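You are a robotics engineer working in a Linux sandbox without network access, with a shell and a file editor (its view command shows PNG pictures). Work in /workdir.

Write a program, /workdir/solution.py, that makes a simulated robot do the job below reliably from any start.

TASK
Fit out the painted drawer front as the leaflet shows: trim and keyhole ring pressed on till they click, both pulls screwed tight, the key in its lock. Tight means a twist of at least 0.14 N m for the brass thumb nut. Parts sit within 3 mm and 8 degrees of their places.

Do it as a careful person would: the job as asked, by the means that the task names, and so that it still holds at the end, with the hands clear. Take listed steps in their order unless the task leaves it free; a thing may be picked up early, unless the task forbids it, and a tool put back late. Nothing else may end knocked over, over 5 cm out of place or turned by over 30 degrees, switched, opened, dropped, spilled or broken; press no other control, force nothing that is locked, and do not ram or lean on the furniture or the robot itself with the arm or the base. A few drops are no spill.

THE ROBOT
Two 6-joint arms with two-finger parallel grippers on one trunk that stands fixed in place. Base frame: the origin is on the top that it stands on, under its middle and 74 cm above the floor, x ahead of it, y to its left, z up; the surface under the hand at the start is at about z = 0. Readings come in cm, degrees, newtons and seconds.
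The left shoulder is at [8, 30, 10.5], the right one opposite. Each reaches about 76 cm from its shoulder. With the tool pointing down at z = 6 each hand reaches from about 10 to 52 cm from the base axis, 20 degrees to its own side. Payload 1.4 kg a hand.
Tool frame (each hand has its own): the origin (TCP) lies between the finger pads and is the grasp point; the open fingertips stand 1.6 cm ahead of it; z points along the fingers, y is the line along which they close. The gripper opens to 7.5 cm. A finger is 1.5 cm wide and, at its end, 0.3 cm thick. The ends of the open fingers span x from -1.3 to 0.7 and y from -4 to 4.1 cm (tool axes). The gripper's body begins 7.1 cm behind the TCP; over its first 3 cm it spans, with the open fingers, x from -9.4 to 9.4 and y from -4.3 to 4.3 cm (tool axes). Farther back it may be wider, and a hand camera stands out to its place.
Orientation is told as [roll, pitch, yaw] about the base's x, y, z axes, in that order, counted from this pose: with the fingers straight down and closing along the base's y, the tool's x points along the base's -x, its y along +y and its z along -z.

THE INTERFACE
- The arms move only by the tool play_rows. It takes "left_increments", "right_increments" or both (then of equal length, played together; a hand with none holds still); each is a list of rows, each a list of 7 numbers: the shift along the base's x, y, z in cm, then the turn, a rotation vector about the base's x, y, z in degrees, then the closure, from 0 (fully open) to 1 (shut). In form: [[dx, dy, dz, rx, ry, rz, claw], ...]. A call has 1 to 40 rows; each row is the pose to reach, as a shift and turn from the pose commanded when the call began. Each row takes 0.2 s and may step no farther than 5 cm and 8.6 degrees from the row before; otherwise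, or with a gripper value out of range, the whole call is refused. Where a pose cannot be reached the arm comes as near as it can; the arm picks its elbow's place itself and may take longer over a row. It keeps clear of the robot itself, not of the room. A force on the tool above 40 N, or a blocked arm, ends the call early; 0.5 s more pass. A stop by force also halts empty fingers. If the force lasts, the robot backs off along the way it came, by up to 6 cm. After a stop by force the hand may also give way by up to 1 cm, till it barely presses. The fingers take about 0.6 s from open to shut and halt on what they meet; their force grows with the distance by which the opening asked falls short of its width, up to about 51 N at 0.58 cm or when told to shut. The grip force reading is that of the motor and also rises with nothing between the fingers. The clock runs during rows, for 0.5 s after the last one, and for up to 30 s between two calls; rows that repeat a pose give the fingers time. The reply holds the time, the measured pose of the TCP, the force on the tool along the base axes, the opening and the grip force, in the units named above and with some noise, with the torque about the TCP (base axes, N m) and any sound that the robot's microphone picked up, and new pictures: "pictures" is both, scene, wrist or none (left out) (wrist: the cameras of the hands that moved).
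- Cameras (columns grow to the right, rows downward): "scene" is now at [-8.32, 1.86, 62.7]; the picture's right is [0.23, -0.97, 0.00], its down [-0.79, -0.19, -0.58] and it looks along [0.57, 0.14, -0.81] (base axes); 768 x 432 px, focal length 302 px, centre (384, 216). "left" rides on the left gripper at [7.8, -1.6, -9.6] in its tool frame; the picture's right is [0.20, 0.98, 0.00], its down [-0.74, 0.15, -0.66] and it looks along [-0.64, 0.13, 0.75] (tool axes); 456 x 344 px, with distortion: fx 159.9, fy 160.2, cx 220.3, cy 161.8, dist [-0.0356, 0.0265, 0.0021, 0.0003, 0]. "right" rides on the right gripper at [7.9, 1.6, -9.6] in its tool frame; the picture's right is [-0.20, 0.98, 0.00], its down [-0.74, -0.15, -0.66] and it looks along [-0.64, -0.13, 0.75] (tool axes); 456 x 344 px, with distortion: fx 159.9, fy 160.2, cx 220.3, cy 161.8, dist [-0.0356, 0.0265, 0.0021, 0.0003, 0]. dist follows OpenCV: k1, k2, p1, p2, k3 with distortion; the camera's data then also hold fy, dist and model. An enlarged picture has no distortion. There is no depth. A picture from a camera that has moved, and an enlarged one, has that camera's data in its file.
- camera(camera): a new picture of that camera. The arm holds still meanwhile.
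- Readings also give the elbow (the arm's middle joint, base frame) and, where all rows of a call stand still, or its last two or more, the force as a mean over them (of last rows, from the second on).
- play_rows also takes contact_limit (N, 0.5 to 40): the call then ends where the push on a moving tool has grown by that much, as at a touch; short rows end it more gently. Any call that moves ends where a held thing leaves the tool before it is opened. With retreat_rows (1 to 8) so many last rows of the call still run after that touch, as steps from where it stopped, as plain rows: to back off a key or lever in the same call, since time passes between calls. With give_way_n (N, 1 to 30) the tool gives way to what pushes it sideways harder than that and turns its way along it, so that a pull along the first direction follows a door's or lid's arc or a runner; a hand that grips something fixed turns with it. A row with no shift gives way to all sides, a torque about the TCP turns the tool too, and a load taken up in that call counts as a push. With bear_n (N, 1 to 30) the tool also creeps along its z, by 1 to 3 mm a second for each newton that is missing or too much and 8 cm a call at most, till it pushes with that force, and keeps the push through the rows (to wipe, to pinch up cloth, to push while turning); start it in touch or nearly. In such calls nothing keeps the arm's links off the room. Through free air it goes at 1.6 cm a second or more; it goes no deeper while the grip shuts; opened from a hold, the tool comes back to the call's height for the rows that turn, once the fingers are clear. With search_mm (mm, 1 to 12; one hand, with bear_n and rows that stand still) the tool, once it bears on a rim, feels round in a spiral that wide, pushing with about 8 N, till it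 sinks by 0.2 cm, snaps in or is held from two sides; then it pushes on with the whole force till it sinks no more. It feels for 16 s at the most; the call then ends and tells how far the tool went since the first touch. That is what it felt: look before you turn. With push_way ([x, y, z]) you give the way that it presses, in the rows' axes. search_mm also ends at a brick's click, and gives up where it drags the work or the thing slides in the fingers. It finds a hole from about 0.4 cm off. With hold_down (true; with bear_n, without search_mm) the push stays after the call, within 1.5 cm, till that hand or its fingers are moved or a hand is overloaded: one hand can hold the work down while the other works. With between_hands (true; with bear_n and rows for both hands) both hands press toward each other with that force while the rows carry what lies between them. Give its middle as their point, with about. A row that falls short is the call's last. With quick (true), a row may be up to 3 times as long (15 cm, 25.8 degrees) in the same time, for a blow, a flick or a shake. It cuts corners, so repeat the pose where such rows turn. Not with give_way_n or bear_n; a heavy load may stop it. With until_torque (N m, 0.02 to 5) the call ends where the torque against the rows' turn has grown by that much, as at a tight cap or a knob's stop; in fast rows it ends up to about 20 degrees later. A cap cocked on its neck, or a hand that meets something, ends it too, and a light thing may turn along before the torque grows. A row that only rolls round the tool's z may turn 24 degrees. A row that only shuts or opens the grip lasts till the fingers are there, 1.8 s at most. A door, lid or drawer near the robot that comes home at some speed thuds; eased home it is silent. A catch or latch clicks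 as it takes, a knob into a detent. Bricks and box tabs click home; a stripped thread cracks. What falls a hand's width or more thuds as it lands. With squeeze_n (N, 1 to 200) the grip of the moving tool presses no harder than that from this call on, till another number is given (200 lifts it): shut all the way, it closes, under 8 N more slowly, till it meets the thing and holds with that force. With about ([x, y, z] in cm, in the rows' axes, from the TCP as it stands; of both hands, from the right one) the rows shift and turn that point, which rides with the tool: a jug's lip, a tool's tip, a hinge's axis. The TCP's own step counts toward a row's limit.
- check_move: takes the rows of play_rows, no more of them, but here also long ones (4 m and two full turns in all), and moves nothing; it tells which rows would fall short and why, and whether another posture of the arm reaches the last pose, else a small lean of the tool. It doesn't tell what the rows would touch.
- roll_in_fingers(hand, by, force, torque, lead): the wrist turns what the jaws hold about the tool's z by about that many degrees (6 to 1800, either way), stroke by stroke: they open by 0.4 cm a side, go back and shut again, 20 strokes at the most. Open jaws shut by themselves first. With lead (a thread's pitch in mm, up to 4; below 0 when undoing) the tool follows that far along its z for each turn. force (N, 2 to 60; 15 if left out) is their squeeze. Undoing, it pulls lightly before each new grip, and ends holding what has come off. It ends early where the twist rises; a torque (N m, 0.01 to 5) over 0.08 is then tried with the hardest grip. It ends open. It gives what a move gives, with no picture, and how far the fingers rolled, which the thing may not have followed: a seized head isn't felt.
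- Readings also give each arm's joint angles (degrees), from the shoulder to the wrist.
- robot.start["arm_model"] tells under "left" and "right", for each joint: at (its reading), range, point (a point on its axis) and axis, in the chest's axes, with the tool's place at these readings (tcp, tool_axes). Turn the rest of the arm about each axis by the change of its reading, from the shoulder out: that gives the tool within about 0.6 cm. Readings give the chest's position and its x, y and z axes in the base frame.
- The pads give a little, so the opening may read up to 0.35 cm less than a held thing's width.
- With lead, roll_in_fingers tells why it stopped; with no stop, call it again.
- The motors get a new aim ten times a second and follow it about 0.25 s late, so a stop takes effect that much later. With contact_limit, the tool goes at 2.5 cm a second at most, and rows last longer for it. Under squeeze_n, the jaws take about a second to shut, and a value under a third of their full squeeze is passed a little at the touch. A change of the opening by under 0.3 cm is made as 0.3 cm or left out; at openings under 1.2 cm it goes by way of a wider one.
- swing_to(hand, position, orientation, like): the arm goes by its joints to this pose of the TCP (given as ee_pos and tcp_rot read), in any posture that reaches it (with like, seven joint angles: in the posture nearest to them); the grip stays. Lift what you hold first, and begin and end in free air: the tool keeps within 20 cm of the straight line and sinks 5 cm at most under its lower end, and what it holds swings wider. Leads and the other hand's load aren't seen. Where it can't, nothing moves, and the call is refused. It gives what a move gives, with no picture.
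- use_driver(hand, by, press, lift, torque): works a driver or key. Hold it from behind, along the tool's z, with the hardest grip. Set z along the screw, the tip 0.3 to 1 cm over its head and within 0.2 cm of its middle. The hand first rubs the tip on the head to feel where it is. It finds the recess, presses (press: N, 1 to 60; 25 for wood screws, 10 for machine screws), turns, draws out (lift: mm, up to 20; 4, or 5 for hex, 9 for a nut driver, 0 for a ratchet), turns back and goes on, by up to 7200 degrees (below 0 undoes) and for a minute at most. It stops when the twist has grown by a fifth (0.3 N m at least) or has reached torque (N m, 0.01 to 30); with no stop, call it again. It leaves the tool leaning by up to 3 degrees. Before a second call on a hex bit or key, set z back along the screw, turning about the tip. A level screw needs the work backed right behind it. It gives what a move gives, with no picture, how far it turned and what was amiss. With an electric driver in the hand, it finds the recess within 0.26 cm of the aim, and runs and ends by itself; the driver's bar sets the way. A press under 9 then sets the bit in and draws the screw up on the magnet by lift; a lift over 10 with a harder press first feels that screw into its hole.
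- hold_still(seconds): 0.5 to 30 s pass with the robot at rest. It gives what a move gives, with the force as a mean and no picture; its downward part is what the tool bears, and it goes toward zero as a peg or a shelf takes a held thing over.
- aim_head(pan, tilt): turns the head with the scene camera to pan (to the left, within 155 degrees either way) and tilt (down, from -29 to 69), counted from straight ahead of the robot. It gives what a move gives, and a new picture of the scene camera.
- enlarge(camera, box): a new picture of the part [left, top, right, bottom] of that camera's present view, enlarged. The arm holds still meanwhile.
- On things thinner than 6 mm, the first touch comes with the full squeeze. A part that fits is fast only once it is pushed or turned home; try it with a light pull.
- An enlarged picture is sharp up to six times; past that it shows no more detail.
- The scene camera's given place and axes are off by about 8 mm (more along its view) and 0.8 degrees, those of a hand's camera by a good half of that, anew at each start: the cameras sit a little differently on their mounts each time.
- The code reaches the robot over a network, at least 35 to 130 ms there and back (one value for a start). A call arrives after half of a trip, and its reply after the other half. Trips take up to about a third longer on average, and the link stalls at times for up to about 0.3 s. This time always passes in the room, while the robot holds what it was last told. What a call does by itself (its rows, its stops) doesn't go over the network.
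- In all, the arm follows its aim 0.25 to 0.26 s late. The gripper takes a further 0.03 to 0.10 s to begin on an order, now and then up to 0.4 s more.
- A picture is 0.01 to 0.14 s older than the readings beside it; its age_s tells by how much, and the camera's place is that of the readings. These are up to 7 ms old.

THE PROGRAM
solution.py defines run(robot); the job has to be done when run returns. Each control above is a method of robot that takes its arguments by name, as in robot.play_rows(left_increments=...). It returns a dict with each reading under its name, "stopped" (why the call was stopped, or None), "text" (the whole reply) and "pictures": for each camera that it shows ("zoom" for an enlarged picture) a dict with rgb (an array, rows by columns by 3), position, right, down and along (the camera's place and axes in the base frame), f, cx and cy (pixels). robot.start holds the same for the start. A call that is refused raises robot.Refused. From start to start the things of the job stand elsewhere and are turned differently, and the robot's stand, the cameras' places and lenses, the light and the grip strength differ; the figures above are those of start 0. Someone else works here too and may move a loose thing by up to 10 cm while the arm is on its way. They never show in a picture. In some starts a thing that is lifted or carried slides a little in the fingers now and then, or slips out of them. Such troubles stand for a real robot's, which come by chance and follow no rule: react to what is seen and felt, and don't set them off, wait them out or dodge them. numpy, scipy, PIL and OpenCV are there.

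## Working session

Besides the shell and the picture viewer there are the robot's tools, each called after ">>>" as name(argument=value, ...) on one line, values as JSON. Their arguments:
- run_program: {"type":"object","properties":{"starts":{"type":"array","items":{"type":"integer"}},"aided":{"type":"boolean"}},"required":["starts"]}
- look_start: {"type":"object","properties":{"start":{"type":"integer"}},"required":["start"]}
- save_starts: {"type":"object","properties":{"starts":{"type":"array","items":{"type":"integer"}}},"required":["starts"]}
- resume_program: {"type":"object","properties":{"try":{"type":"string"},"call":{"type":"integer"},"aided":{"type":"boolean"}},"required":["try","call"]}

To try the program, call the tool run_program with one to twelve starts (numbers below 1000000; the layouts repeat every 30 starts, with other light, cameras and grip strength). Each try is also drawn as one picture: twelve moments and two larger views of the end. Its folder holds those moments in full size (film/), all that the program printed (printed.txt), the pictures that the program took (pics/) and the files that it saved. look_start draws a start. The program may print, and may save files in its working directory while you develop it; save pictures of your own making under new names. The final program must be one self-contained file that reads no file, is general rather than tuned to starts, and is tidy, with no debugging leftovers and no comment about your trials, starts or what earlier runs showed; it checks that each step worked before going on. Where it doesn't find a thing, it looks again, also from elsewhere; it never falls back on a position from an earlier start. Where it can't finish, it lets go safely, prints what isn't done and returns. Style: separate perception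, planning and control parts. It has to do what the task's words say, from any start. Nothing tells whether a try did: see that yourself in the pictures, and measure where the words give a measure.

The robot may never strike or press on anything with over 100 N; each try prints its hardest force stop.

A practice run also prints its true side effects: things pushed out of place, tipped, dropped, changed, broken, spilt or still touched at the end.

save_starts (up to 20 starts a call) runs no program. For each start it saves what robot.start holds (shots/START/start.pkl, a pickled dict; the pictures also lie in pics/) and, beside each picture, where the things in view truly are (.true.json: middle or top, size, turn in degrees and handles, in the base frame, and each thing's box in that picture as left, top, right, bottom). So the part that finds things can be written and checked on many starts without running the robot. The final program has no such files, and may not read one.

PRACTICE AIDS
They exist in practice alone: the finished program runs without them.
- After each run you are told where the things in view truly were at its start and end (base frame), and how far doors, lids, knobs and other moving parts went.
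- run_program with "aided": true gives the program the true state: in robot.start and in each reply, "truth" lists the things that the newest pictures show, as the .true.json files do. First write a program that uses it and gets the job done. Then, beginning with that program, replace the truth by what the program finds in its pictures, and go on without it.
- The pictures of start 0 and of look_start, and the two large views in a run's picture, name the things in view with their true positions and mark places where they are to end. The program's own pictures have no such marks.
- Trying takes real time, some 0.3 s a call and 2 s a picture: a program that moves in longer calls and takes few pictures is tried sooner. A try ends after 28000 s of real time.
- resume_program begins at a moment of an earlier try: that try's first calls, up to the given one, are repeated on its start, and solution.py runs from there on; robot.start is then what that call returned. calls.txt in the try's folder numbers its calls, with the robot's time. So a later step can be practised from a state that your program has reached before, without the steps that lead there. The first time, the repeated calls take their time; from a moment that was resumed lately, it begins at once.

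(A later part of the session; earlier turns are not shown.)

```bash
cd /workdir; cat src/p20*.py src/p30*.py
```

```text
# ======================================================================================
# Models: shapes made of flat faces and convex solids
# ======================================================================================

@dataclass
class Piece:
    """A flat polygon (with a normal) or a convex solid (without one) of a single material."""
    points: np.ndarray
    material: str
    normal: np.ndarray = None
    level: float = 0.0
    weight: float = 1.0


def circle(radius, centre=(0, 0), count=40):
    angle = np.linspace(0, 2 * np.pi, count, endpoint=False)
    return np.c_[np.cos(angle), np.sin(angle)] * radius + centre


def rectangle(half_x, half_y, centre=(0, 0)):
    return np.array([[1, 1], [-1, 1], [-1, -1], [1, -1]]) * [half_x, half_y] + centre


def at_height(outline, z):
    return np.c_[outline, np.full(len(outline), z)]


def face(outline, z, material, up=1, weight=1.0):
    return [Piece(at_height(outline, z), material, up * Z_AXIS, z, weight)]


def lathe(profile, material, centre=(0, 0), count=40, weight=1.0):
    """The convex solid of revolution through the (radius, z) pairs of the profile."""
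    points = np.vstack([at_height(circle(r, centre, count), z) for r, z in profile])
    return [Piece(points, material, None, points[:, 2].mean(), weight)]


def bead(radius, z, half_height, material, centre=(0, 0)):
    angles = np.radians([-50, -25, 0, 25, 50, 75])
    return lathe(zip(radius * np.cos(angles), z + half_height * np.sin(angles)), material, centre, 16)


def prism(outline, low, high, top, side, bottom=None, weight=1.0):
    outline = np.asarray(outline, float)
    if cv2.contourArea(outline.astype(np.float32), True) < 0:
        outline = outline[::-1]
    pieces = face(outline, low, bottom or top, -1, weight)
    for a, b in zip(outline, np.roll(outline, -1, axis=0)):
        corners = np.array([[*a, low], [*b, low], [*b, high], [*a, high]])
        pieces.append(Piece(corners, side, unit([b[1] - a[1], a[0] - b[0], 0]), (low + high) / 2, weight))
    return pieces + face(outline, high, top, 1, weight)


def tube(path, material, count=16):
    """Cones along a path of (x, y, z, radius) nodes."""
    pieces = []
    for a, b in zip(np.array(path[:-1]), np.array(path[1:])):
        axes = turn_onto(Z_AXIS, unit(b[:3] - a[:3]))
        points = np.vstack([at_height(circle(node[3], count=count), 0) @ axes.T + node[:3] for node in (a, b)])
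        pieces.append(Piece(points, material, None, points[:, 2].mean()))
    return pieces


def moved(pieces, pose, weight=1.0):
    return [Piece(apply(pose, p.points), p.material, None if p.normal is None else pose[:3, :3] @ p.normal,
                  p.level + pose[2, 3], p.weight * weight) for p in pieces]


class Shape:
    """A list of pieces, stacked along the shape's z axis."""

    def __init__(self, pieces):
        self.pieces = pieces
        self.points = np.vstack([p.points for p in pieces])
        self.ends = np.cumsum([0] + [len(p.points) for p in pieces])
        self.middles = np.array([p.points.mean(axis=0) for p in pieces])
        self.normals = np.array([np.zeros(3) if p.normal is None else p.normal for p in pieces])
        self.levels = np.array([p.level for p in pieces])
        self.radius = np.linalg.norm(self.points[:, :2], axis=1).max()
        self.low, self.high = self.points.min(axis=0), self.points.max(axis=0)
        self.corners = np.array(list(itertools.product(*zip(self.low, self.high))))

    def skin(self):
        """Points all over the shape, at most one to a cell of a fine grid."""
        sides = [np.linspace(a, b, int(np.linalg.norm(b - a) / 0.3) + 2) for piece in self.pieces if piece.normal is not None
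                 for a, b in zip(piece.points, np.roll(piece.points, -1, axis=0))]
        points = np.vstack([self.points, *sides])
        points = points[np.argsort(-np.linalg.norm(points - (self.low + self.high) / 2, axis=1))]
        return points[np.unique(np.floor(points / 0.45), axis=0, return_index=True)[1]]

    def painting_order(self, eye):
        """The pieces that face the eye, the hindmost first."""
        offset = eye - self.middles
        facing = (offset * self.normals).sum(axis=1) >= 0
        depth = np.abs(eye[2] - self.levels) + 1e-6 * np.linalg.norm(offset, axis=1) * ~self.normals[:, 2].astype(bool)
        return [i for i in np.argsort(-np.round(depth, 7), kind="stable") if facing[i]]

# ======================================================================================
# Perception: fitting the models to pictures
# ======================================================================================

COLOURS = {
    "table": (80, 74, 68), "sheet": (175, 160, 130), "ply_edge": (110, 95, 65), "block": (180, 148, 98),
    "block_side": (135, 105, 65), "paint": (210, 120, 42), "paint_side": (115, 55, 28),
    "bare": (172, 142, 92), "peg": (125, 95, 58), "peg_top": (190, 152, 102), "steel": (150, 146, 140),
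    "barrel": (150, 85, 35), "bright_steel": (185, 185, 185), "hole": (25, 18, 12),
    "walnut": (88, 62, 48), "walnut_side": (55, 36, 28), "gold": (215, 158, 48), "orange": (215, 100, 35),
    "teal": (45, 128, 112), "teal_side": (28, 85, 72), "brass": (140, 100, 32), "brass_face": (150, 110, 36),
    "bore": (85, 60, 22), "key": (125, 118, 105), "key_face": (125, 112, 90), "finger": (45, 44, 42),
}
MATERIALS = list(COLOURS)
SHINY = ("brass", "brass_face", "bore", "steel", "key", "key_face", "barrel")
GROUNDS = ("table", "sheet", "block", "paint", "bare")
MIRROR_TINTS = {"brass": (0.25, 0.75, -0.2)}
NEAR_PLANE, EDGE_SPACING = 0.5, 2.7


def tones(rgb):
    """Two hue measures and a brightness; their differences hardly depend on the light."""
    logs = np.log(np.asarray(rgb, np.float32) + 8)
    red, green, blue = logs[..., 0], logs[..., 1], logs[..., 2]
    return np.stack([red - green, (red + green) / 2 - blue, 0.15 * red + 0.25 * green + 0.1 * blue], axis=-1)


def contrast(inner, outer):
    """The change of tones across an edge; zero where shine makes it unsure. Brass walls mirror the ground."""
    if inner in MIRROR_TINTS and outer in GROUNDS:
        return -np.array(MIRROR_TINTS[inner])
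    change = tones(COLOURS[outer]) - tones(COLOURS[inner])
    return 0 * change if np.linalg.norm(change) < 0.45 and (inner in SHINY or outer in SHINY) else change


CONTRASTS = np.array([[contrast(inner, outer) for outer in MATERIALS] for inner in MATERIALS])


class View:
    """A picture without distortion, and the pose of its camera."""

    def __init__(self, rgb, focal, centre, pose):
        self.rgb, self.focal, self.centre, self.pose = rgb, focal, np.asarray(centre, float), pose
        self.size = np.array(rgb.shape[1::-1])

    def smooth(self):
        return cv2.GaussianBlur(self.rgb.astype(np.float32), (0, 0), 0.7)

    def halved(self):
        width, height = self.size // 2
        rgb = cv2.resize(self.rgb[:2 * height, :2 * width], (width, height), interpolation=cv2.INTER_AREA)
        return View(rgb, self.focal / 2, self.centre / 2, self.pose)

    def cropped(self, low, high):
        return View(self.rgb[low[1]:high[1], low[0]:high[0]], self.focal, self.centre - low, self.pose)

    def window(self, points, margin):
        """The corners of the part of the picture that shows the points."""
        pixels = self.project(points)
        low = np.clip(pixels.min(axis=0) - margin, 0, self.size - 8).astype(int)
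        return low, np.clip(pixels.max(axis=0) + margin, low + 8, self.size).astype(int)

    def pixels(self, in_camera):
        return self.centre + self.focal * in_camera[..., :2] / np.maximum(in_camera[..., 2:], 1e-3)

    def project(self, points):
        return self.pixels(apply(inverse(self.pose), points))

    def scale(self, place):
        """Pixels to the centimetre at that place."""
        return self.focal / max(apply(inverse(self.pose), place)[2], 5)

    def rays(self, pixels):
        slopes = (np.asarray(pixels, float) - self.centre) / self.focal
        return np.concatenate([slopes, np.ones_like(slopes[..., :1])], axis=-1) @ self.pose[:3, :3].T

    def on_level(self, pixels, z):
        """Where the rays through the pixels meet the level z."""
        rays = self.rays(pixels)
        return self.pose[:3, 3] + rays * (z - self.pose[2, 3]) / np.minimum(rays[..., 2:], -1e-3)

    def inside(self, pixels, margin=0):
        return np.all((pixels >= margin) & (pixels < self.size - margin), axis=-1)

    def shows(self, points):
        return self.inside(self.project(points)).all()

    def sample(self, pixels, image=None):
        grid = (pixels - 0.5).astype(np.float32)
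        return cv2.remap(self.smooth if image is None else image, grid[..., 0], grid[..., 1], cv2.INTER_LINEAR,
                         borderMode=cv2.BORDER_REPLICATE)

    def limits(self):
        """Planes (normal, offset) in the camera's frame that bound what it shows, with a small margin."""
        low, high = (-20 - self.centre) / self.focal, (self.size + 20 - self.centre) / self.focal
        return np.array([[0, 0, 1, -NEAR_PLANE], [1, 0, -low[0], 0], [0, 1, -low[1], 0],
                         [-1, 0, high[0], 0], [0, -1, high[1], 0]])


def clip_polygon(points, planes):
    for plane in planes:
        side = points @ plane[:3] + plane[3]
        if len(points) == 0 or side.min() >= 0:
            continue
        after, side_after = np.roll(points, -1, axis=0), np.roll(side, -1)
        crosses = (side >= 0) != (side_after >= 0)
        share = side / np.where(crosses, side - side_after, 1)
        both = np.stack([points, points + share[:, None] * (after - points)], axis=1)
        points = both[np.c_[side >= 0, crosses]]
    return points


class Drawing:
    """What a view would show of some bodies, which are (shape, pose) pairs, the hindmost first."""

    def __init__(self, view, bodies, under=None):
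        self.view, self.under = view, under
        self.ids = np.zeros(view.rgb.shape[:2], np.int32) if under is None else under.ids.copy()
        self.materials = [MATERIALS.index("table")] if under is None else list(under.materials)
        self.levels = [TABLE_LEVEL] if under is None else list(under.levels)
        self.outlines = [self.draw(shape, pose) for shape, pose in bodies]

    def draw(self, shape, pose):
        view, planes, outlines = self.view, self.view.limits(), []
        to_camera = inverse(view.pose) @ pose
        if np.any((apply(to_camera, shape.corners) @ planes[:, :3].T + planes[:, 3]).max(axis=0) < 0):
            return outlines
        points = apply(to_camera, shape.points)
        sides = points @ planes[:, :3].T + planes[:, 3]
        hidden = (np.maximum.reduceat(sides, shape.ends[:-1]) < 0).any(axis=1)
        cut = (np.minimum.reduceat(sides, shape.ends[:-1]) < 0).any(axis=1)
        levels = np.minimum.reduceat(apply(pose, shape.points)[:, 2], shape.ends[:-1])
        for index in shape.painting_order(inverse(to_camera)[:3, 3]):
            if hidden[index]:
                continue
            piece, outline = shape.pieces[index], points[shape.ends[index]:shape.ends[index + 1]]
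            if piece.normal is None:
                outline = outline[outline[:, 2] > NEAR_PLANE]
                outline = outline[cv2.convexHull(view.pixels(outline).astype(np.float32), returnPoints=False)[:, 0]]
            if cut[index]:
                outline = clip_polygon(outline, planes)
            if len(outline) < 3:
                continue
            pixels = view.pixels(outline)
            if cv2.contourArea(pixels.astype(np.float32), True) < 0:
                outline, pixels = outline[::-1], pixels[::-1]
            cv2.fillPoly(self.ids, [np.round((pixels - 0.5) * 16).astype(np.int32)], len(self.materials), shift=4)
            outlines.append((len(self.materials), piece.weight, outline))
            self.materials.append(MATERIALS.index(piece.material))
            self.levels.append(levels[index])
        return outlines

    def material_map(self):
        return np.array(self.materials, np.uint8)[self.ids]

    def level_map(self):
        """The least height that what each pixel shows may have."""
        return np.array(self.levels, np.float32)[self.ids]

    def edges(self, body, spacing):
        """Evenly spaced samples of a body's visible edges between different materials."""
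        view, outlines = self.view, [o for o in self.outlines[body] if o[1] > 0]
        if not outlines:
            return None
        starts = np.vstack([o[2] for o in outlines])
        ends = np.vstack([np.roll(o[2], -1, axis=0) for o in outlines])
        owner = np.repeat(np.arange(len(outlines)), [len(o[2]) for o in outlines])
        run = view.pixels(ends) - view.pixels(starts)
        length = np.linalg.norm(run, axis=1) + 1e-9
        total = np.cumsum(length)
        marks = np.arange(spacing / 2, total[-1], spacing)
        index = np.searchsorted(total, marks)
        share = (1 - (total[index] - marks) / length[index])[:, None]
        near, far = (1 - share) / starts[index, 2:], share / ends[index, 2:]
        points = (near * starts[index] + far * ends[index]) / (near + far)
        normals = run[index, ::-1] * [1, -1] / length[index, None]
        pixels = view.pixels(points)
        keep = view.inside(pixels, 4)
        points, normals, pixels, owner = points[keep], normals[keep], pixels[keep], owner[index][keep]
        inner, outer = (self.ids[tuple((pixels + side * normals).astype(int).T[::-1])] for side in (-1.5, 1.8))
        ids, materials = np.array([o[0] for o in outlines])[owner], np.array(self.materials)
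        points = apply(view.pose, points)
        keep = (inner == ids) & (outer < ids) & (materials[inner] != materials[outer])
        if self.under is not None and len(self.under.levels) > 1:
            keep &= points[:, 2] > np.array(self.levels)[self.under.ids[tuple(pixels.astype(int).T[::-1])]] - 0.4
        if not keep.any():
            return None
        return Edges(view, points[keep], pixels[keep], normals[keep], materials[inner[keep]],
                     materials[outer[keep]], np.array([o[1] for o in outlines])[owner[keep]])


@dataclass
class Edges:
    """Edge samples of a model in one view, and how far from them the picture shows its edges."""
    view: View
    points: np.ndarray
    pixels: np.ndarray
    normals: np.ndarray
    inner: np.ndarray
    outer: np.ndarray
    weights: np.ndarray
    offsets: np.ndarray = None
    strengths: np.ndarray = None

    def search(self, reach):
        """Finds, along each normal, the nearby change of colour that suits the two materials best."""
        stride = max(0.5, reach / 14)
        steps = np.arange(-np.ceil(reach / stride) - 3, np.ceil(reach / stride) + 4) * stride
        lines = self.pixels[:, None] + steps[None, :, None] * self.normals[:, None]
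        along = self.normals[:, None, ::-1] * [1, -1] * max(1.0, stride)
        colour = sum(self.view.sample(lines + side * along) for side in (-1, 0, 1)) / 3
        tone = tones(colour)
        change = tone[:, 4:] - tone[:, :-4]
        expected = CONTRASTS[self.inner, self.outer]
        size = np.linalg.norm(expected, axis=1, keepdims=True)
        unsure = size == 0
        magnitude = np.linalg.norm(change, axis=2)
        matching = np.einsum("nsk,nk->ns", change, expected / np.maximum(size, 1e-6))
        response = np.where(unsure, magnitude, np.maximum(matching, 0) ** 2 / (magnitude + 1e-6))
        middle, rows = steps[2:-2], np.arange(len(lines))
        peaks = (response[:, 1:-1] >= response[:, :-2]) & (response[:, 1:-1] > response[:, 2:])
        best = 1 + np.argmax(peaks * response[:, 1:-1] * np.exp(-0.5 * (middle[1:-1] / (0.7 * reach)) ** 2), axis=1)
        self.strengths = peaks[rows, best - 1] * response[rows, best] / np.where(unsure, 0.3, 0.6 * size)[:, 0]
        self.offsets = middle[best] + stride * self.centre_of_change(colour, best + 2)
        self.strengths *= self.view.inside(self.pixels + self.offsets[:, None] * self.normals, 2)
        return self

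    @staticmethod
    def centre_of_change(colour, index):
        """Where, counted from the index, each line of colours is half way through its change."""
        window = np.clip(index[:, None] + np.arange(-3, 4), 0, colour.shape[1] - 1)
        local = colour[np.arange(len(colour))[:, None], window]
        slope = np.maximum(np.einsum("nsk,nk->ns", np.diff(local, axis=1), local[:, -1] - local[:, 0]), 0) ** 2
        return slope @ (np.arange(6) - 2.5) / (slope.sum(axis=1) + 1e-9)

    def trust(self):
        return self.weights * np.clip((self.strengths - 0.12) / 0.4, 0, 1)

    def linearised(self, change, origin):
        """Residuals in pixels once the body has undergone a change, and their slopes for a further step."""
        view, points = self.view, apply(change, self.points)
        in_camera = apply(inverse(view.pose), points)
        residuals = ((view.pixels(in_camera) - self.pixels) * self.normals).sum(axis=1) - self.offsets
        slope = np.c_[self.normals, -(self.normals * in_camera[:, :2]).sum(axis=1) / in_camera[:, 2]]
        slope = slope * (view.focal / in_camera[:, 2:]) @ view.pose[:3, :3].T
        return residuals, np.c_[slope, np.radians(np.cross(points - origin, slope))]


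@dataclass
class Fit:
    pose: np.ndarray
    covariance: np.ndarray
    match: float = 0.0


def spread(shift, turn, axes=np.eye(3), lever=np.zeros(3)):
    """The covariance of a pose that may shift along and turn about the axes, about a point a lever away."""
    mixing = np.zeros((6, 6))
    mixing[:3, :3] = axes * shift
    mixing[3:, 3:] = axes * turn
    mixing[:3, 3:] = np.radians(np.cross(lever, mixing[3:, 3:].T)).T
    return mixing @ mixing.T


def fit_shape(views, shape, prior, covariance, width, behind=(), in_front=(), enough=0.0, tries=8):
    """Moves a shape until its edges lie on those of the views, which at first may be `width` pixels off.

    It is drawn toward the prior pose as firmly as the covariance says. Until the match is good enough,
    it is tried again from other poses round about.
    """
    grounds = [Drawing(view, behind) for view in views]
    steps = np.random.default_rng(0).multivariate_normal(np.zeros(6), covariance, tries - 1)
    fits = []
    for step in (np.zeros(6), *steps):
        fits.append(settle(grounds, shape, nudged(prior, step), prior, covariance, width / (1.5 if fits else 1), in_front))
        if fits[-1].match >= enough:
            break
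    return max(fits, key=lambda fit: fit.match)


def settle(grounds, shape, pose, prior, covariance, width, in_front):
    """One fit from a first pose, with edge searches that narrow step by step."""
    firmness = np.linalg.inv(covariance)
    finest = max(ground.view.focal for ground in grounds)
    for reach in [reach for reach in (40, 28, 20, 14, 9, 6) if reach <= width] + [4, 3, 2]:
        found = [Drawing(ground.view, [(shape, pose), *in_front], ground).edges(0, EDGE_SPACING) for ground in grounds]
        found = [edges.search(max(2.0, reach * edges.view.focal / finest)) for edges in found if edges is not None]
        if not found:
            return Fit(prior, covariance)
        drawn = inverse(pose)
        widths = np.concatenate([np.full(len(e.points), max(2.0, reach * e.view.focal / finest)) for e in found])
        trust = np.concatenate([e.trust() for e in found])
        for narrowing in (0.8, 0.6, 0.45, 0.3, 0.3):
            residuals, slopes = map(np.concatenate, zip(*(e.linearised(pose @ drawn, pose[:3, 3]) for e in found)))
            weights = trust / (1 + (residuals / (narrowing * widths)) ** 2) ** 2 / (0.45 * widths) ** 2
            normal = slopes.T @ (slopes * weights[:, None]) + firmness
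            step = np.linalg.solve(normal, firmness @ step_between(pose, prior) - slopes.T @ (weights * residuals))
            pose = nudged(pose, step)
    counted = np.concatenate([e.weights for e in found])
    match = (np.minimum(2 * trust, counted) / (1 + (residuals / 1.2) ** 4)).sum() / (counted.sum() + 1)
    return Fit(pose, np.linalg.inv(normal), match)
```

```bash
cd /workdir; cat src/p35*.py src/p50*.py src/p55*.py
```

```text
# ======================================================================================
# Perception: finding the kit and its loose parts
# ======================================================================================

# The tones of the parts' materials, how widely they scatter, and the materials that have them.
LOOKS = [((0.28, 1.0, 2.35), (0.07, 0.22, 0.17), ("brass", "brass_face", "bore", "gold", "orange")),
         ((0.29, 0.41, 2.05), (0.06, 0.1, 0.17), ("walnut", "walnut_side")),
         ((-0.7, -0.18, 2.3), (0.2, 0.2, 0.18), ("teal", "teal_side")),
         ((0.08, 0.18, 2.36), (0.04, 0.09, 0.1), ("key", "key_face"))]
LOOK_OF = np.array([next((i for i, look in enumerate(LOOKS) if name in look[2]), -1) for name in MATERIALS])
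GROUND_SCATTER = np.array([0.035, 0.08, 0.13], np.float32)
SEARCHED = rectangle(30, 55, (5, 0))


def within(points, outline):
    return np.all((points[..., :2] > outline.min(axis=0)) & (points[..., :2] < outline.max(axis=0)), axis=-1)


def find_kit(view):
    """The fit of the kit to a view given in the base frame, by way of the board's paint."""
    cell, half = 0.5, 140
    places = np.dstack([*(np.indices((2 * half, 2 * half)) - half) * cell + [[[30]], [[0]]],
                        np.full((2 * half, 2 * half), -TABLE_LEVEL)])
    pixels = view.project(places)
    warmth = tones(view.sample(pixels))[..., :2].sum(axis=2)
    painted = (warmth > np.median(warmth) + 0.7) & view.inside(pixels)
    guesses = []
    for yaw in range(-45, 46, 3):
        stencil = np.zeros((121, 121), np.float32)
        corners = apply(flat_pose(0, 0, 0, yaw), at_height(BOARD_OUTLINE, 0))[:, 1::-1] / cell + 60
        cv2.fillPoly(stencil, [np.round(corners).astype(np.int32)], 1)
        stencil = 2 * stencil - cv2.dilate(stencil, np.ones((9, 9)))
        cover = cv2.filter2D(painted.astype(np.float32), -1, stencil, borderType=cv2.BORDER_CONSTANT)
        guesses.append((cover.max(), flat_pose(*places.reshape(-1, 3)[cover.argmax()], yaw)))
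    guess = max(guesses, key=lambda guess: guess[0])[1]
    return fit_shape([view], KIT, guess, spread(np.array([1.5, 1.5, 0.8]), np.array([0.8, 0.8, 2])), 9, enough=0.8, tries=12)


def smooth_field(places, values, scatter):
    """A polynomial function of place through most of the values."""
    x, y = ((places[:, :2] - places[:, :2].mean(axis=0)) / (places[:, :2].std(axis=0) + 2)).T.astype(np.float32)
    terms = np.stack([np.ones_like(x), x, y, x * x, x * y, y * y, x ** 3, x ** 4], axis=1)
    middle, some = np.median(values, axis=0), slice(None, None, len(x) // 2000 + 1)
    factors = np.zeros((8, 3))
    for width in (8, 5, 3, 2, 1.5, 1.5):
        misses = (values[some] - middle - terms[some] @ factors) / (scatter * width)
        weighted = terms[some] / (1 + (misses ** 2).sum(axis=1, keepdims=True)) ** 2
        factors = np.linalg.solve(weighted.T @ terms[some] + 2 * np.eye(8), weighted.T @ (values[some] - middle))
    return middle + terms @ factors.astype(np.float32)


class Finder:
    """Finds the parts that a view shows besides the known scenery and the bodies of the robot."""

    def __init__(self, view, scenery, relief, robot):
        self.view, self.scenery, self.relief, self.robot = view, [(scenery, np.eye(4))], relief, robot
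        self.coarse = coarse = view.halved() if view.focal > 250 else view
        drawing = Drawing(coarse, self.scenery + robot)
        materials, self.levels = drawing.material_map(), drawing.level_map()
        self.places = coarse.on_level(np.dstack(np.indices(materials.shape)[::-1]) + 0.5, self.levels[..., None])
        tone = tones(coarse.smooth)
        sheet = materials == MATERIALS.index("sheet")
        if sheet.sum() > 200:
            tone += tones(COLOURS["sheet"]) - np.median(tone[sheet], axis=0)
        self.table = materials == MATERIALS.index("table")
        self.strangeness = np.full(materials.shape, np.nan, np.float32)
        for name in (*GROUNDS, "ply_edge", "block_side", "paint_side"):
            shown = materials == MATERIALS.index(name)
            usual = shown & within(self.places, rectangle(24, 49, (3, 0)))
            if usual.sum() > 30:
                field = smooth_field(self.places[usual], tone[usual], GROUND_SCATTER)
                expected = np.tile(np.median(field, axis=0), (shown.sum(), 1))
                expected[usual[shown]] = field
                self.strangeness[shown] = np.linalg.norm((tone[shown] - expected) / GROUND_SCATTER, axis=1)
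        self.odds = np.array([np.minimum(self.strangeness, 4.0) - np.linalg.norm((tone - np.float32(mean)) / np.float32(scatter), axis=2)
                              for mean, scatter, _ in LOOKS])
        self.odds = np.clip(np.nan_to_num(self.odds) / 1.5, -1, 1)
        borders = cv2.morphologyEx(materials, cv2.MORPH_GRADIENT, np.ones((3, 3))) > 0
        self.odds[:, borders] *= 0.45
        self.open = within(self.places, SEARCHED) & ~self.paper()

    def on_grid(self, mask):
        pixels = self.coarse.project(Relief.places())
        return (self.coarse.sample(pixels, mask.astype(np.uint8)) > 0) & self.coarse.inside(pixels)

    def paper(self):
        """The pixels of the leaflet, whose drawings aren't parts, and of other large foreign things."""
        foreign = self.on_grid(self.table & (self.strangeness > 2.2) & (self.odds[:3].max(axis=0) < 0)).astype(np.uint8)
        foreign = cv2.morphologyEx(foreign, cv2.MORPH_OPEN, Relief.brush(0.3))
        blocked = Relief()
        blocked.heights = cv2.erode(cv2.dilate(foreign, np.ones((41, 81))), np.ones((47, 87)))
        return self.table & (blocked.height(self.places) > 0)

    def clutter(self):
        """A relief of the foreign things: low ones, but rising behind the sheet as the leaflet does."""
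        foreign = self.on_grid(self.table & (self.strangeness > 2.5)).astype(np.uint8)
        foreign = cv2.morphologyEx(foreign, cv2.MORPH_OPEN, Relief.brush(0.9))
        foreign = cv2.morphologyEx(foreign, cv2.MORPH_CLOSE, np.ones((31, 31)))
        behind = Relief.places()[..., 0] - SHEET_OUTLINE[:, 0].max() - 4
        relief = Relief()
        relief.heights += (foreign * (3 + np.clip(1.6 * behind, 0, 20))).astype(np.float32)
        return relief

    def stencils(self, kind, pose):
        """The corner of a window round the part, and for each look the pixels in it that would have it."""
        low, high = self.coarse.window(apply(pose, kind.shape.corners), 1)
        looks = LOOK_OF[Drawing(self.coarse.cropped(low, high), [(kind.shape, pose)]).material_map()]
        return low, [(look, (looks == look).astype(np.float32)) for look in np.unique(looks) if look >= 0]

    def support(self, kind, pose, reach):
        """The best shift of the part within the reach, the pixels that then speak for it, and its area."""
        low, stencils = self.stencils(kind, pose)
        if not stencils:
            return np.zeros(2), 0, 1
        first = np.maximum(low - reach, 0)
        last = low + stencils[0][1].shape[::-1] + reach
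        window = np.s_[first[1]:last[1], first[0]:last[0]]
        odds = self.odds[(slice(None), *window)]
        higher = self.levels[window] > apply(pose, kind.shape.points)[:, 2].min() + 0.5
        least = np.where(higher, -0.15, -1).astype(np.float32)
        shared = odds[[look for look, _ in stencils]].max(axis=0)
        votes = sum(cv2.matchTemplate(np.maximum((odds[look] + shared) / 2, least), stencil, cv2.TM_CCORR)
                    for look, stencil in stencils)
        _, most, _, corner = cv2.minMaxLoc(votes)
        return first + corner - low, most, sum(stencil.sum() for _, stencil in stencils)

    def guesses(self, kind, rows, columns):
        """The likeliest poses of a kind of part on a blob of pixels."""
        pixels, level = np.c_[columns, rows] + 0.5, self.levels[rows, columns].min()
        places = self.coarse.on_level(pixels, level + 0.7)
        middle, centre = places.mean(axis=0), (kind.shape.low + kind.shape.high) / 2
        along = np.linalg.eigh(np.cov(places[:, :2].T))[1][:, 1]
        reach = (np.ptp(pixels, axis=0) / 2).astype(int) + 3
        found, step = [], 30 if kind.shape.radius < 2 else 15
        for tilt in kind.rests:
            for yaw in np.arange(0, 360 / (kind.symmetry if tilt % 180 == 0 else 1), step):
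                axes = rotation((np.degrees(np.arctan2(along[1], along[0])) + yaw) * Z_AXIS) @ rotation(tilt * Y_AXIS)
                height = level - ((kind.shape.points - centre) @ axes[2]).min()
                pose = make_pose(axes, self.coarse.on_level(pixels.mean(axis=0), height) - axes @ centre)
                shift, votes, area = self.support(kind, pose, reach)
                if area > 6 * len(pixels):
                    break
                target = self.coarse.on_level(pixels.mean(axis=0) + shift, height)
                found.append((votes / self.coarse.scale(middle) ** 2, votes / area, make_pose(axes, target - axes @ centre)))
        return sorted(found, key=lambda guess: -guess[0])[:4]

    def fitted(self, kind, pose, expected=False):
        """The part of this kind that fits best near the pose. If it isn't expected there, its colours must fit too."""
        width = 0.7 * self.view.scale(pose[:3, 3])
        view = self.view.cropped(*self.view.window(apply(pose, kind.shape.corners), width + 12))
        tilt = 8 if tilt_of(pose) > 5 else 3
        fit = fit_shape([view], kind.shape, pose, spread(np.array([0.5, 0.5, 0.15]), np.array([tilt, tilt, 10])),
                        width, self.scenery, self.robot, SURE_QUALITY if expected else 0, 5)
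        _, votes, area = self.support(kind, fit.pose, 0)
        quality = fit.match * (1 if expected else min(1, max(votes, 0) / area / 0.6))
        return Part(kind, fit.pose, quality, max(votes, 1) * (fit.match / self.coarse.scale(pose[:3, 3])) ** 2)

    def refitted(self, part):
        """The part as this picture shows it, if it still lies about where it was believed to."""
        poses = turns_of(part.pose, 8)[:4 if part.kind is KEY else 1]
        return max((self.fitted(part.kind, pose, True) for pose in poses), key=lambda fit: fit.quality)

    def explain(self, kinds, rows, columns):
        """The parts that could make a blob, the likeliest first."""
        guesses = [(*guess, kind) for kind in kinds for guess in self.guesses(kind, rows, columns) if guess[1] > 0.15]
        most = max((guess[0] for guess in guesses), default=0)
        parts = [self.fitted(kind, landing) for area, _, pose, kind in guesses if area > 0.7 * most
                 for landing in self.relief.landings(kind.shape, pose, pose[:3, 3] - self.view.pose[:3, 3])]
        parts = [part for part in parts if part.quality > LEAST_QUALITY and self.view.shows(part.outline())]
        return sorted(parts, key=lambda part: -part.evidence)

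    def strike_out(self, part, blobs):
        drawn = Drawing(self.coarse, [(part.kind.shape, part.pose)]).ids > 0
        about = cv2.dilate(drawn.astype(np.uint8), np.ones((5, 5))) > 0
        self.odds[:, drawn], self.strangeness[about], blobs[about] = 0, 0, 0

    def search(self, kinds, expected=()):
        """For each thing in view that may be one of these kinds of part, the ways to explain it."""
        looks = np.unique([LOOK_OF[MATERIALS.index(piece.material)] for kind in kinds for piece in kind.shape.pieces])
        blobs = ((self.odds[looks].max(axis=0) > 0.5) & self.open).astype(np.uint8)
        blobs = cv2.morphologyEx(cv2.morphologyEx(blobs, cv2.MORPH_CLOSE, np.ones((3, 3))), cv2.MORPH_OPEN, np.ones((3, 3)))
        refits = [self.refitted(part) for part in expected]
        things = [[part] for part in refits if part.quality > SURE_QUALITY]
        for thing in things:
            self.strike_out(thing[0], blobs)
        for _ in range(60):
            count, labels, sizes, middles = cv2.connectedComponentsWithStats(blobs)
            areas = [size / self.coarse.scale(self.places[int(row), int(column)]) ** 2
                     for size, (column, row) in zip(sizes[1:, cv2.CC_STAT_AREA], middles[1:])]
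            if count < 2 or max(areas) < 1.0:
                break
            rows, columns = np.nonzero(labels == 1 + np.argmax(areas))
            parts = self.explain(kinds, rows, columns)
            if parts:
                things.append(parts)
                self.strike_out(parts[0], blobs)
            if not parts or blobs[rows, columns].all():
                blobs[rows, columns] = 0
        for part in refits:
            same = [thing for thing in things if np.linalg.norm(thing[0].middle() - part.middle()) < 1.5]
            if not same:
                things.append([part])
            elif LEAST_QUALITY < part.quality <= SURE_QUALITY:
                same[0][:] = sorted([*same[0], part], key=lambda other: -other.evidence)
        return things


def survey(bench, view, robot, doubted=()):
    """Adds to the bench the parts that the view shows, and looks anew at those in doubt."""
    kinds = [kind for kind in LEAFLET_ORDER if kind is not KEY and bench.free_seats(kind)] or [KEY]
    expected = [part for part in bench.loose() if part in doubted or part.quality < SURE_QUALITY and view.shows(part.outline())]
    finder = Finder(view, bench.scenery(expected), bench.relief(expected), robot)
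    bench.revise(finder.search(kinds, expected), expected)
    return finder


# ======================================================================================
# Planning: the arms' kinematics
# ======================================================================================

JOINTS = [0, 1, 3, 4, 5, 6]
JOINT_MARGIN = np.array([5, 5, 8, 3, 5, 4])
PARKED = np.array([-45.0, -10, 95, 70, 90, 0])
LIMB_RADIUS = 4.5


def signed_angle(axis, source, target):
    """The turn about the axis that takes the source direction nearest to the target; rows broadcast."""
    sine = (np.cross(source, target) * axis).sum(axis=-1)
    cosine = (source * target).sum(axis=-1) - (source * axis).sum(axis=-1) * (target * axis).sum(axis=-1)
    return np.degrees(np.arctan2(sine, cosine))


def turned(vectors, axis, angle):
    """The vectors turned about the axis; rows broadcast."""
    angle = np.radians(np.asarray(angle))[..., None]
    along = axis * (vectors * axis).sum(axis=-1, keepdims=True)
    return along + (vectors - along) * np.cos(angle) + np.cross(axis, vectors) * np.sin(angle)


class Linkage:
    """One arm's six joints in the kit frame: a swivel, three parallel hinges, a wrist yaw and a roll."""

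    def __init__(self, model, chest):
        self.rest = np.array(model["at"])[JOINTS]
        self.limits = np.array(model["range"])[JOINTS]
        self.points = apply(chest, np.array(model["point"])[JOINTS])
        self.axes = np.array([unit(axis) for axis in np.array(model["axis"])[JOINTS]]) @ chest[:3, :3].T
        self.tool = chest @ make_pose(Rotation.from_matrix(np.transpose(model["tool_axes"])).as_matrix(), model["tcp"])
        self.wrist = self.points[4] + self.axes[4] * ((self.points[5] - self.points[4]) @ self.axes[4])

    def chain(self, angles):
        """The tool's pose, and a point on and the direction of each joint's axis."""
        link, points, axes = np.eye(4), [], []
        for point, axis, change in zip(self.points, self.axes, angles - self.rest):
            points.append(apply(link, point))
            axes.append(link[:3, :3] @ axis)
            turn = rotation(axis * change)
            link = link @ make_pose(turn, point - turn @ point)
        return link @ self.tool, np.array(points), np.array(axes)

    def pose(self, angles):
        return self.chain(angles)[0]

    def solve(self, poses):
        """The elbow-up joint angles for each pose; not a number where the arm is too short."""
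        change = np.asarray(poses) @ inverse(self.tool)
        swivel, hinge, yaw, roll = self.axes[[0, 1, 4, 5]]
        foot, shoulder, elbow, cuff = self.points[:4]
        wrist = change[..., :3, :3] @ self.wrist + change[..., :3, 3] - foot
        first = signed_angle(swivel, np.cross(hinge, Z_AXIS), wrist)
        wrist, roll_now, yaw_now = (turned(v, swivel, -first) for v in (wrist, change[..., :3, :3] @ roll,
                                                                        change[..., :3, :3] @ yaw))
        pitch = signed_angle(hinge, np.cross(hinge, roll), np.cross(hinge, roll_now))
        span = wrist + foot - turned(self.wrist - cuff, hinge, pitch) - shoulder
        upper, lower = elbow - shoulder, cuff - elbow
        lengths = np.linalg.norm([upper, lower], axis=1)
        cosine = ((span ** 2).sum(axis=-1) - lengths @ lengths) / (2 * lengths.prod())
        third = np.degrees(np.arccos(np.where(np.abs(cosine) < 1, cosine, np.nan))) - signed_angle(hinge, upper, lower)
        second = signed_angle(hinge, upper + turned(lower, hinge, third), span)
        yaw_axis = turned(yaw, hinge, pitch)
        fifth = signed_angle(yaw_axis, turned(roll, hinge, pitch), roll_now)
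        sixth = signed_angle(roll_now, yaw_axis, yaw_now)
        angles = self.rest + np.stack([first, second, third, pitch - second - third, fifth, sixth], axis=-1)
        middle = self.limits.mean(axis=1)
        return (angles - middle + 180) % 360 - 180 + middle

    def slack(self, angles):
        """How many degrees the angles keep from the nearest limit; below zero where they can't be taken."""
        room = np.minimum(angles - self.limits[:, 0], self.limits[:, 1] - angles) - JOINT_MARGIN
        return np.nan_to_num(room, nan=-180).min(axis=-1)

    def limbs(self, angles):
        """The arm from its foot to its camera, as a list of (start, end, radius)."""
        tool, points, _ = self.chain(angles)
        nodes = [points[0] - 7 * Z_AXIS, points[0] + 7 * Z_AXIS, *points[2:4], *apply(tool, [(-4.4, 0, -11), (6, 0, -9.5)])]
        return [(start, end, LIMB_RADIUS) for start, end in zip(nodes, nodes[1:])]

    def upper_arms(self, angles):
        """The shoulder and the elbow at each set of angles."""
        foot, shoulder, elbow = self.points[:3]
        change = angles - self.rest
        elbow = shoulder + turned(elbow - shoulder, self.axes[1], change[..., 1])
        return [foot + turned(point - foot, self.axes[0], change[..., 0]) for point in (shoulder, elbow)]


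class ArmErrors:
    """A Kalman filter for where the tool truly is, given what the motors read.

    Its state holds the arm's footing (shift and turn), and each joint's offset, sag under its load, and play.
    """
    PLAY = np.array([0.25, 0.2, 0.2, 0.3, 0.4, 0.5])
    PLAY_TRAVEL = 25.0
    USUAL_LOADS = np.array([1, 90, 45, 10, 8, 8])
    JITTER = np.diag([0.02] * 3 + [0.06] * 3) ** 2

    def __init__(self, linkage, angles):
        self.linkage, self.angles = linkage, angles
        self.state = np.zeros(24)
        self.covariance = np.diag(np.r_[1.0, 1.0, 0.5, 0.4, 0.4, 1.0, [1.5] * 6, [1.2] * 6, self.PLAY] ** 2)

    def loads(self, angles):
        tool, points, axes = self.linkage.chain(angles)
        masses = [(2, 1.5, points[2]), (3, 1.0, points[3]), (6, 0.8, apply(tool, (-3.5, 0, -10)))]
        torques = sum(mass * (np.arange(6) < joints) * (np.cross(place - points, -Z_AXIS) * axes).sum(axis=1)
                      for joints, mass, place in masses)
        return torques / self.USUAL_LOADS

    def footing(self):
        foot = make_pose(position=self.linkage.points[0])
        return nudged(foot, self.state[:6]) @ inverse(foot)

    def slips(self, angles):
        """By how much the joints truly stand off these readings."""
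        offsets, sags, play = self.state[6:].reshape(3, 6)
        return offsets + sags * self.loads(angles) + play

    def true_pose(self, angles):
        return self.footing() @ self.linkage.pose(angles + self.slips(angles))

    def correction(self, angles):
        """The motion that takes the pose read at these angles to the true one."""
        return self.true_pose(angles) @ inverse(self.linkage.pose(angles))

    def angles_for(self, poses):
        """Roughly the angles to be read when the tool truly has each of the poses."""
        return self.linkage.solve(inverse(self.footing()) @ poses) - self.slips(self.angles)

    def reading_for(self, pose):
        """The pose to be read when the tool truly has this one."""
        reading = pose
        for _ in range(3):
            angles = self.linkage.solve(reading)
            reading = inverse(self.correction(self.angles if np.isnan(angles).any() else angles)) @ pose
        return reading

    def follow(self, angles):
        """The play of the joints is the less known the farther they have moved."""
        kept = np.r_[np.ones(18), np.full(6, np.exp(-np.linalg.norm(angles - self.angles) / self.PLAY_TRAVEL))]
        self.angles, self.state = angles, self.state * kept
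        self.covariance = self.covariance * np.outer(kept, kept) + np.diag((1 - kept ** 2) * np.tile(self.PLAY, 4) ** 2)

    def slopes(self):
        tool, points, axes = self.linkage.chain(self.angles)
        joints = np.vstack([np.radians(np.cross(axes, tool[:3, 3] - points)).T, axes.T])
        return np.hstack([carried_to(tool[:3, 3] - points[0]), joints, joints * self.loads(self.angles), joints])

    def doubt(self):
        """The covariance of the tool's pose."""
        slopes = self.slopes()
        return slopes @ self.covariance @ slopes.T + self.JITTER

    def learn(self, step, covariance):
        """Takes in a sighting that has moved the believed pose by the step and narrowed its doubt to the covariance."""
        doubt = self.doubt()
        gain = self.covariance @ self.slopes().T @ np.linalg.inv(doubt)
        self.state = self.state + gain @ step
        self.covariance = self.covariance - gain @ (doubt - covariance) @ gain.T
```

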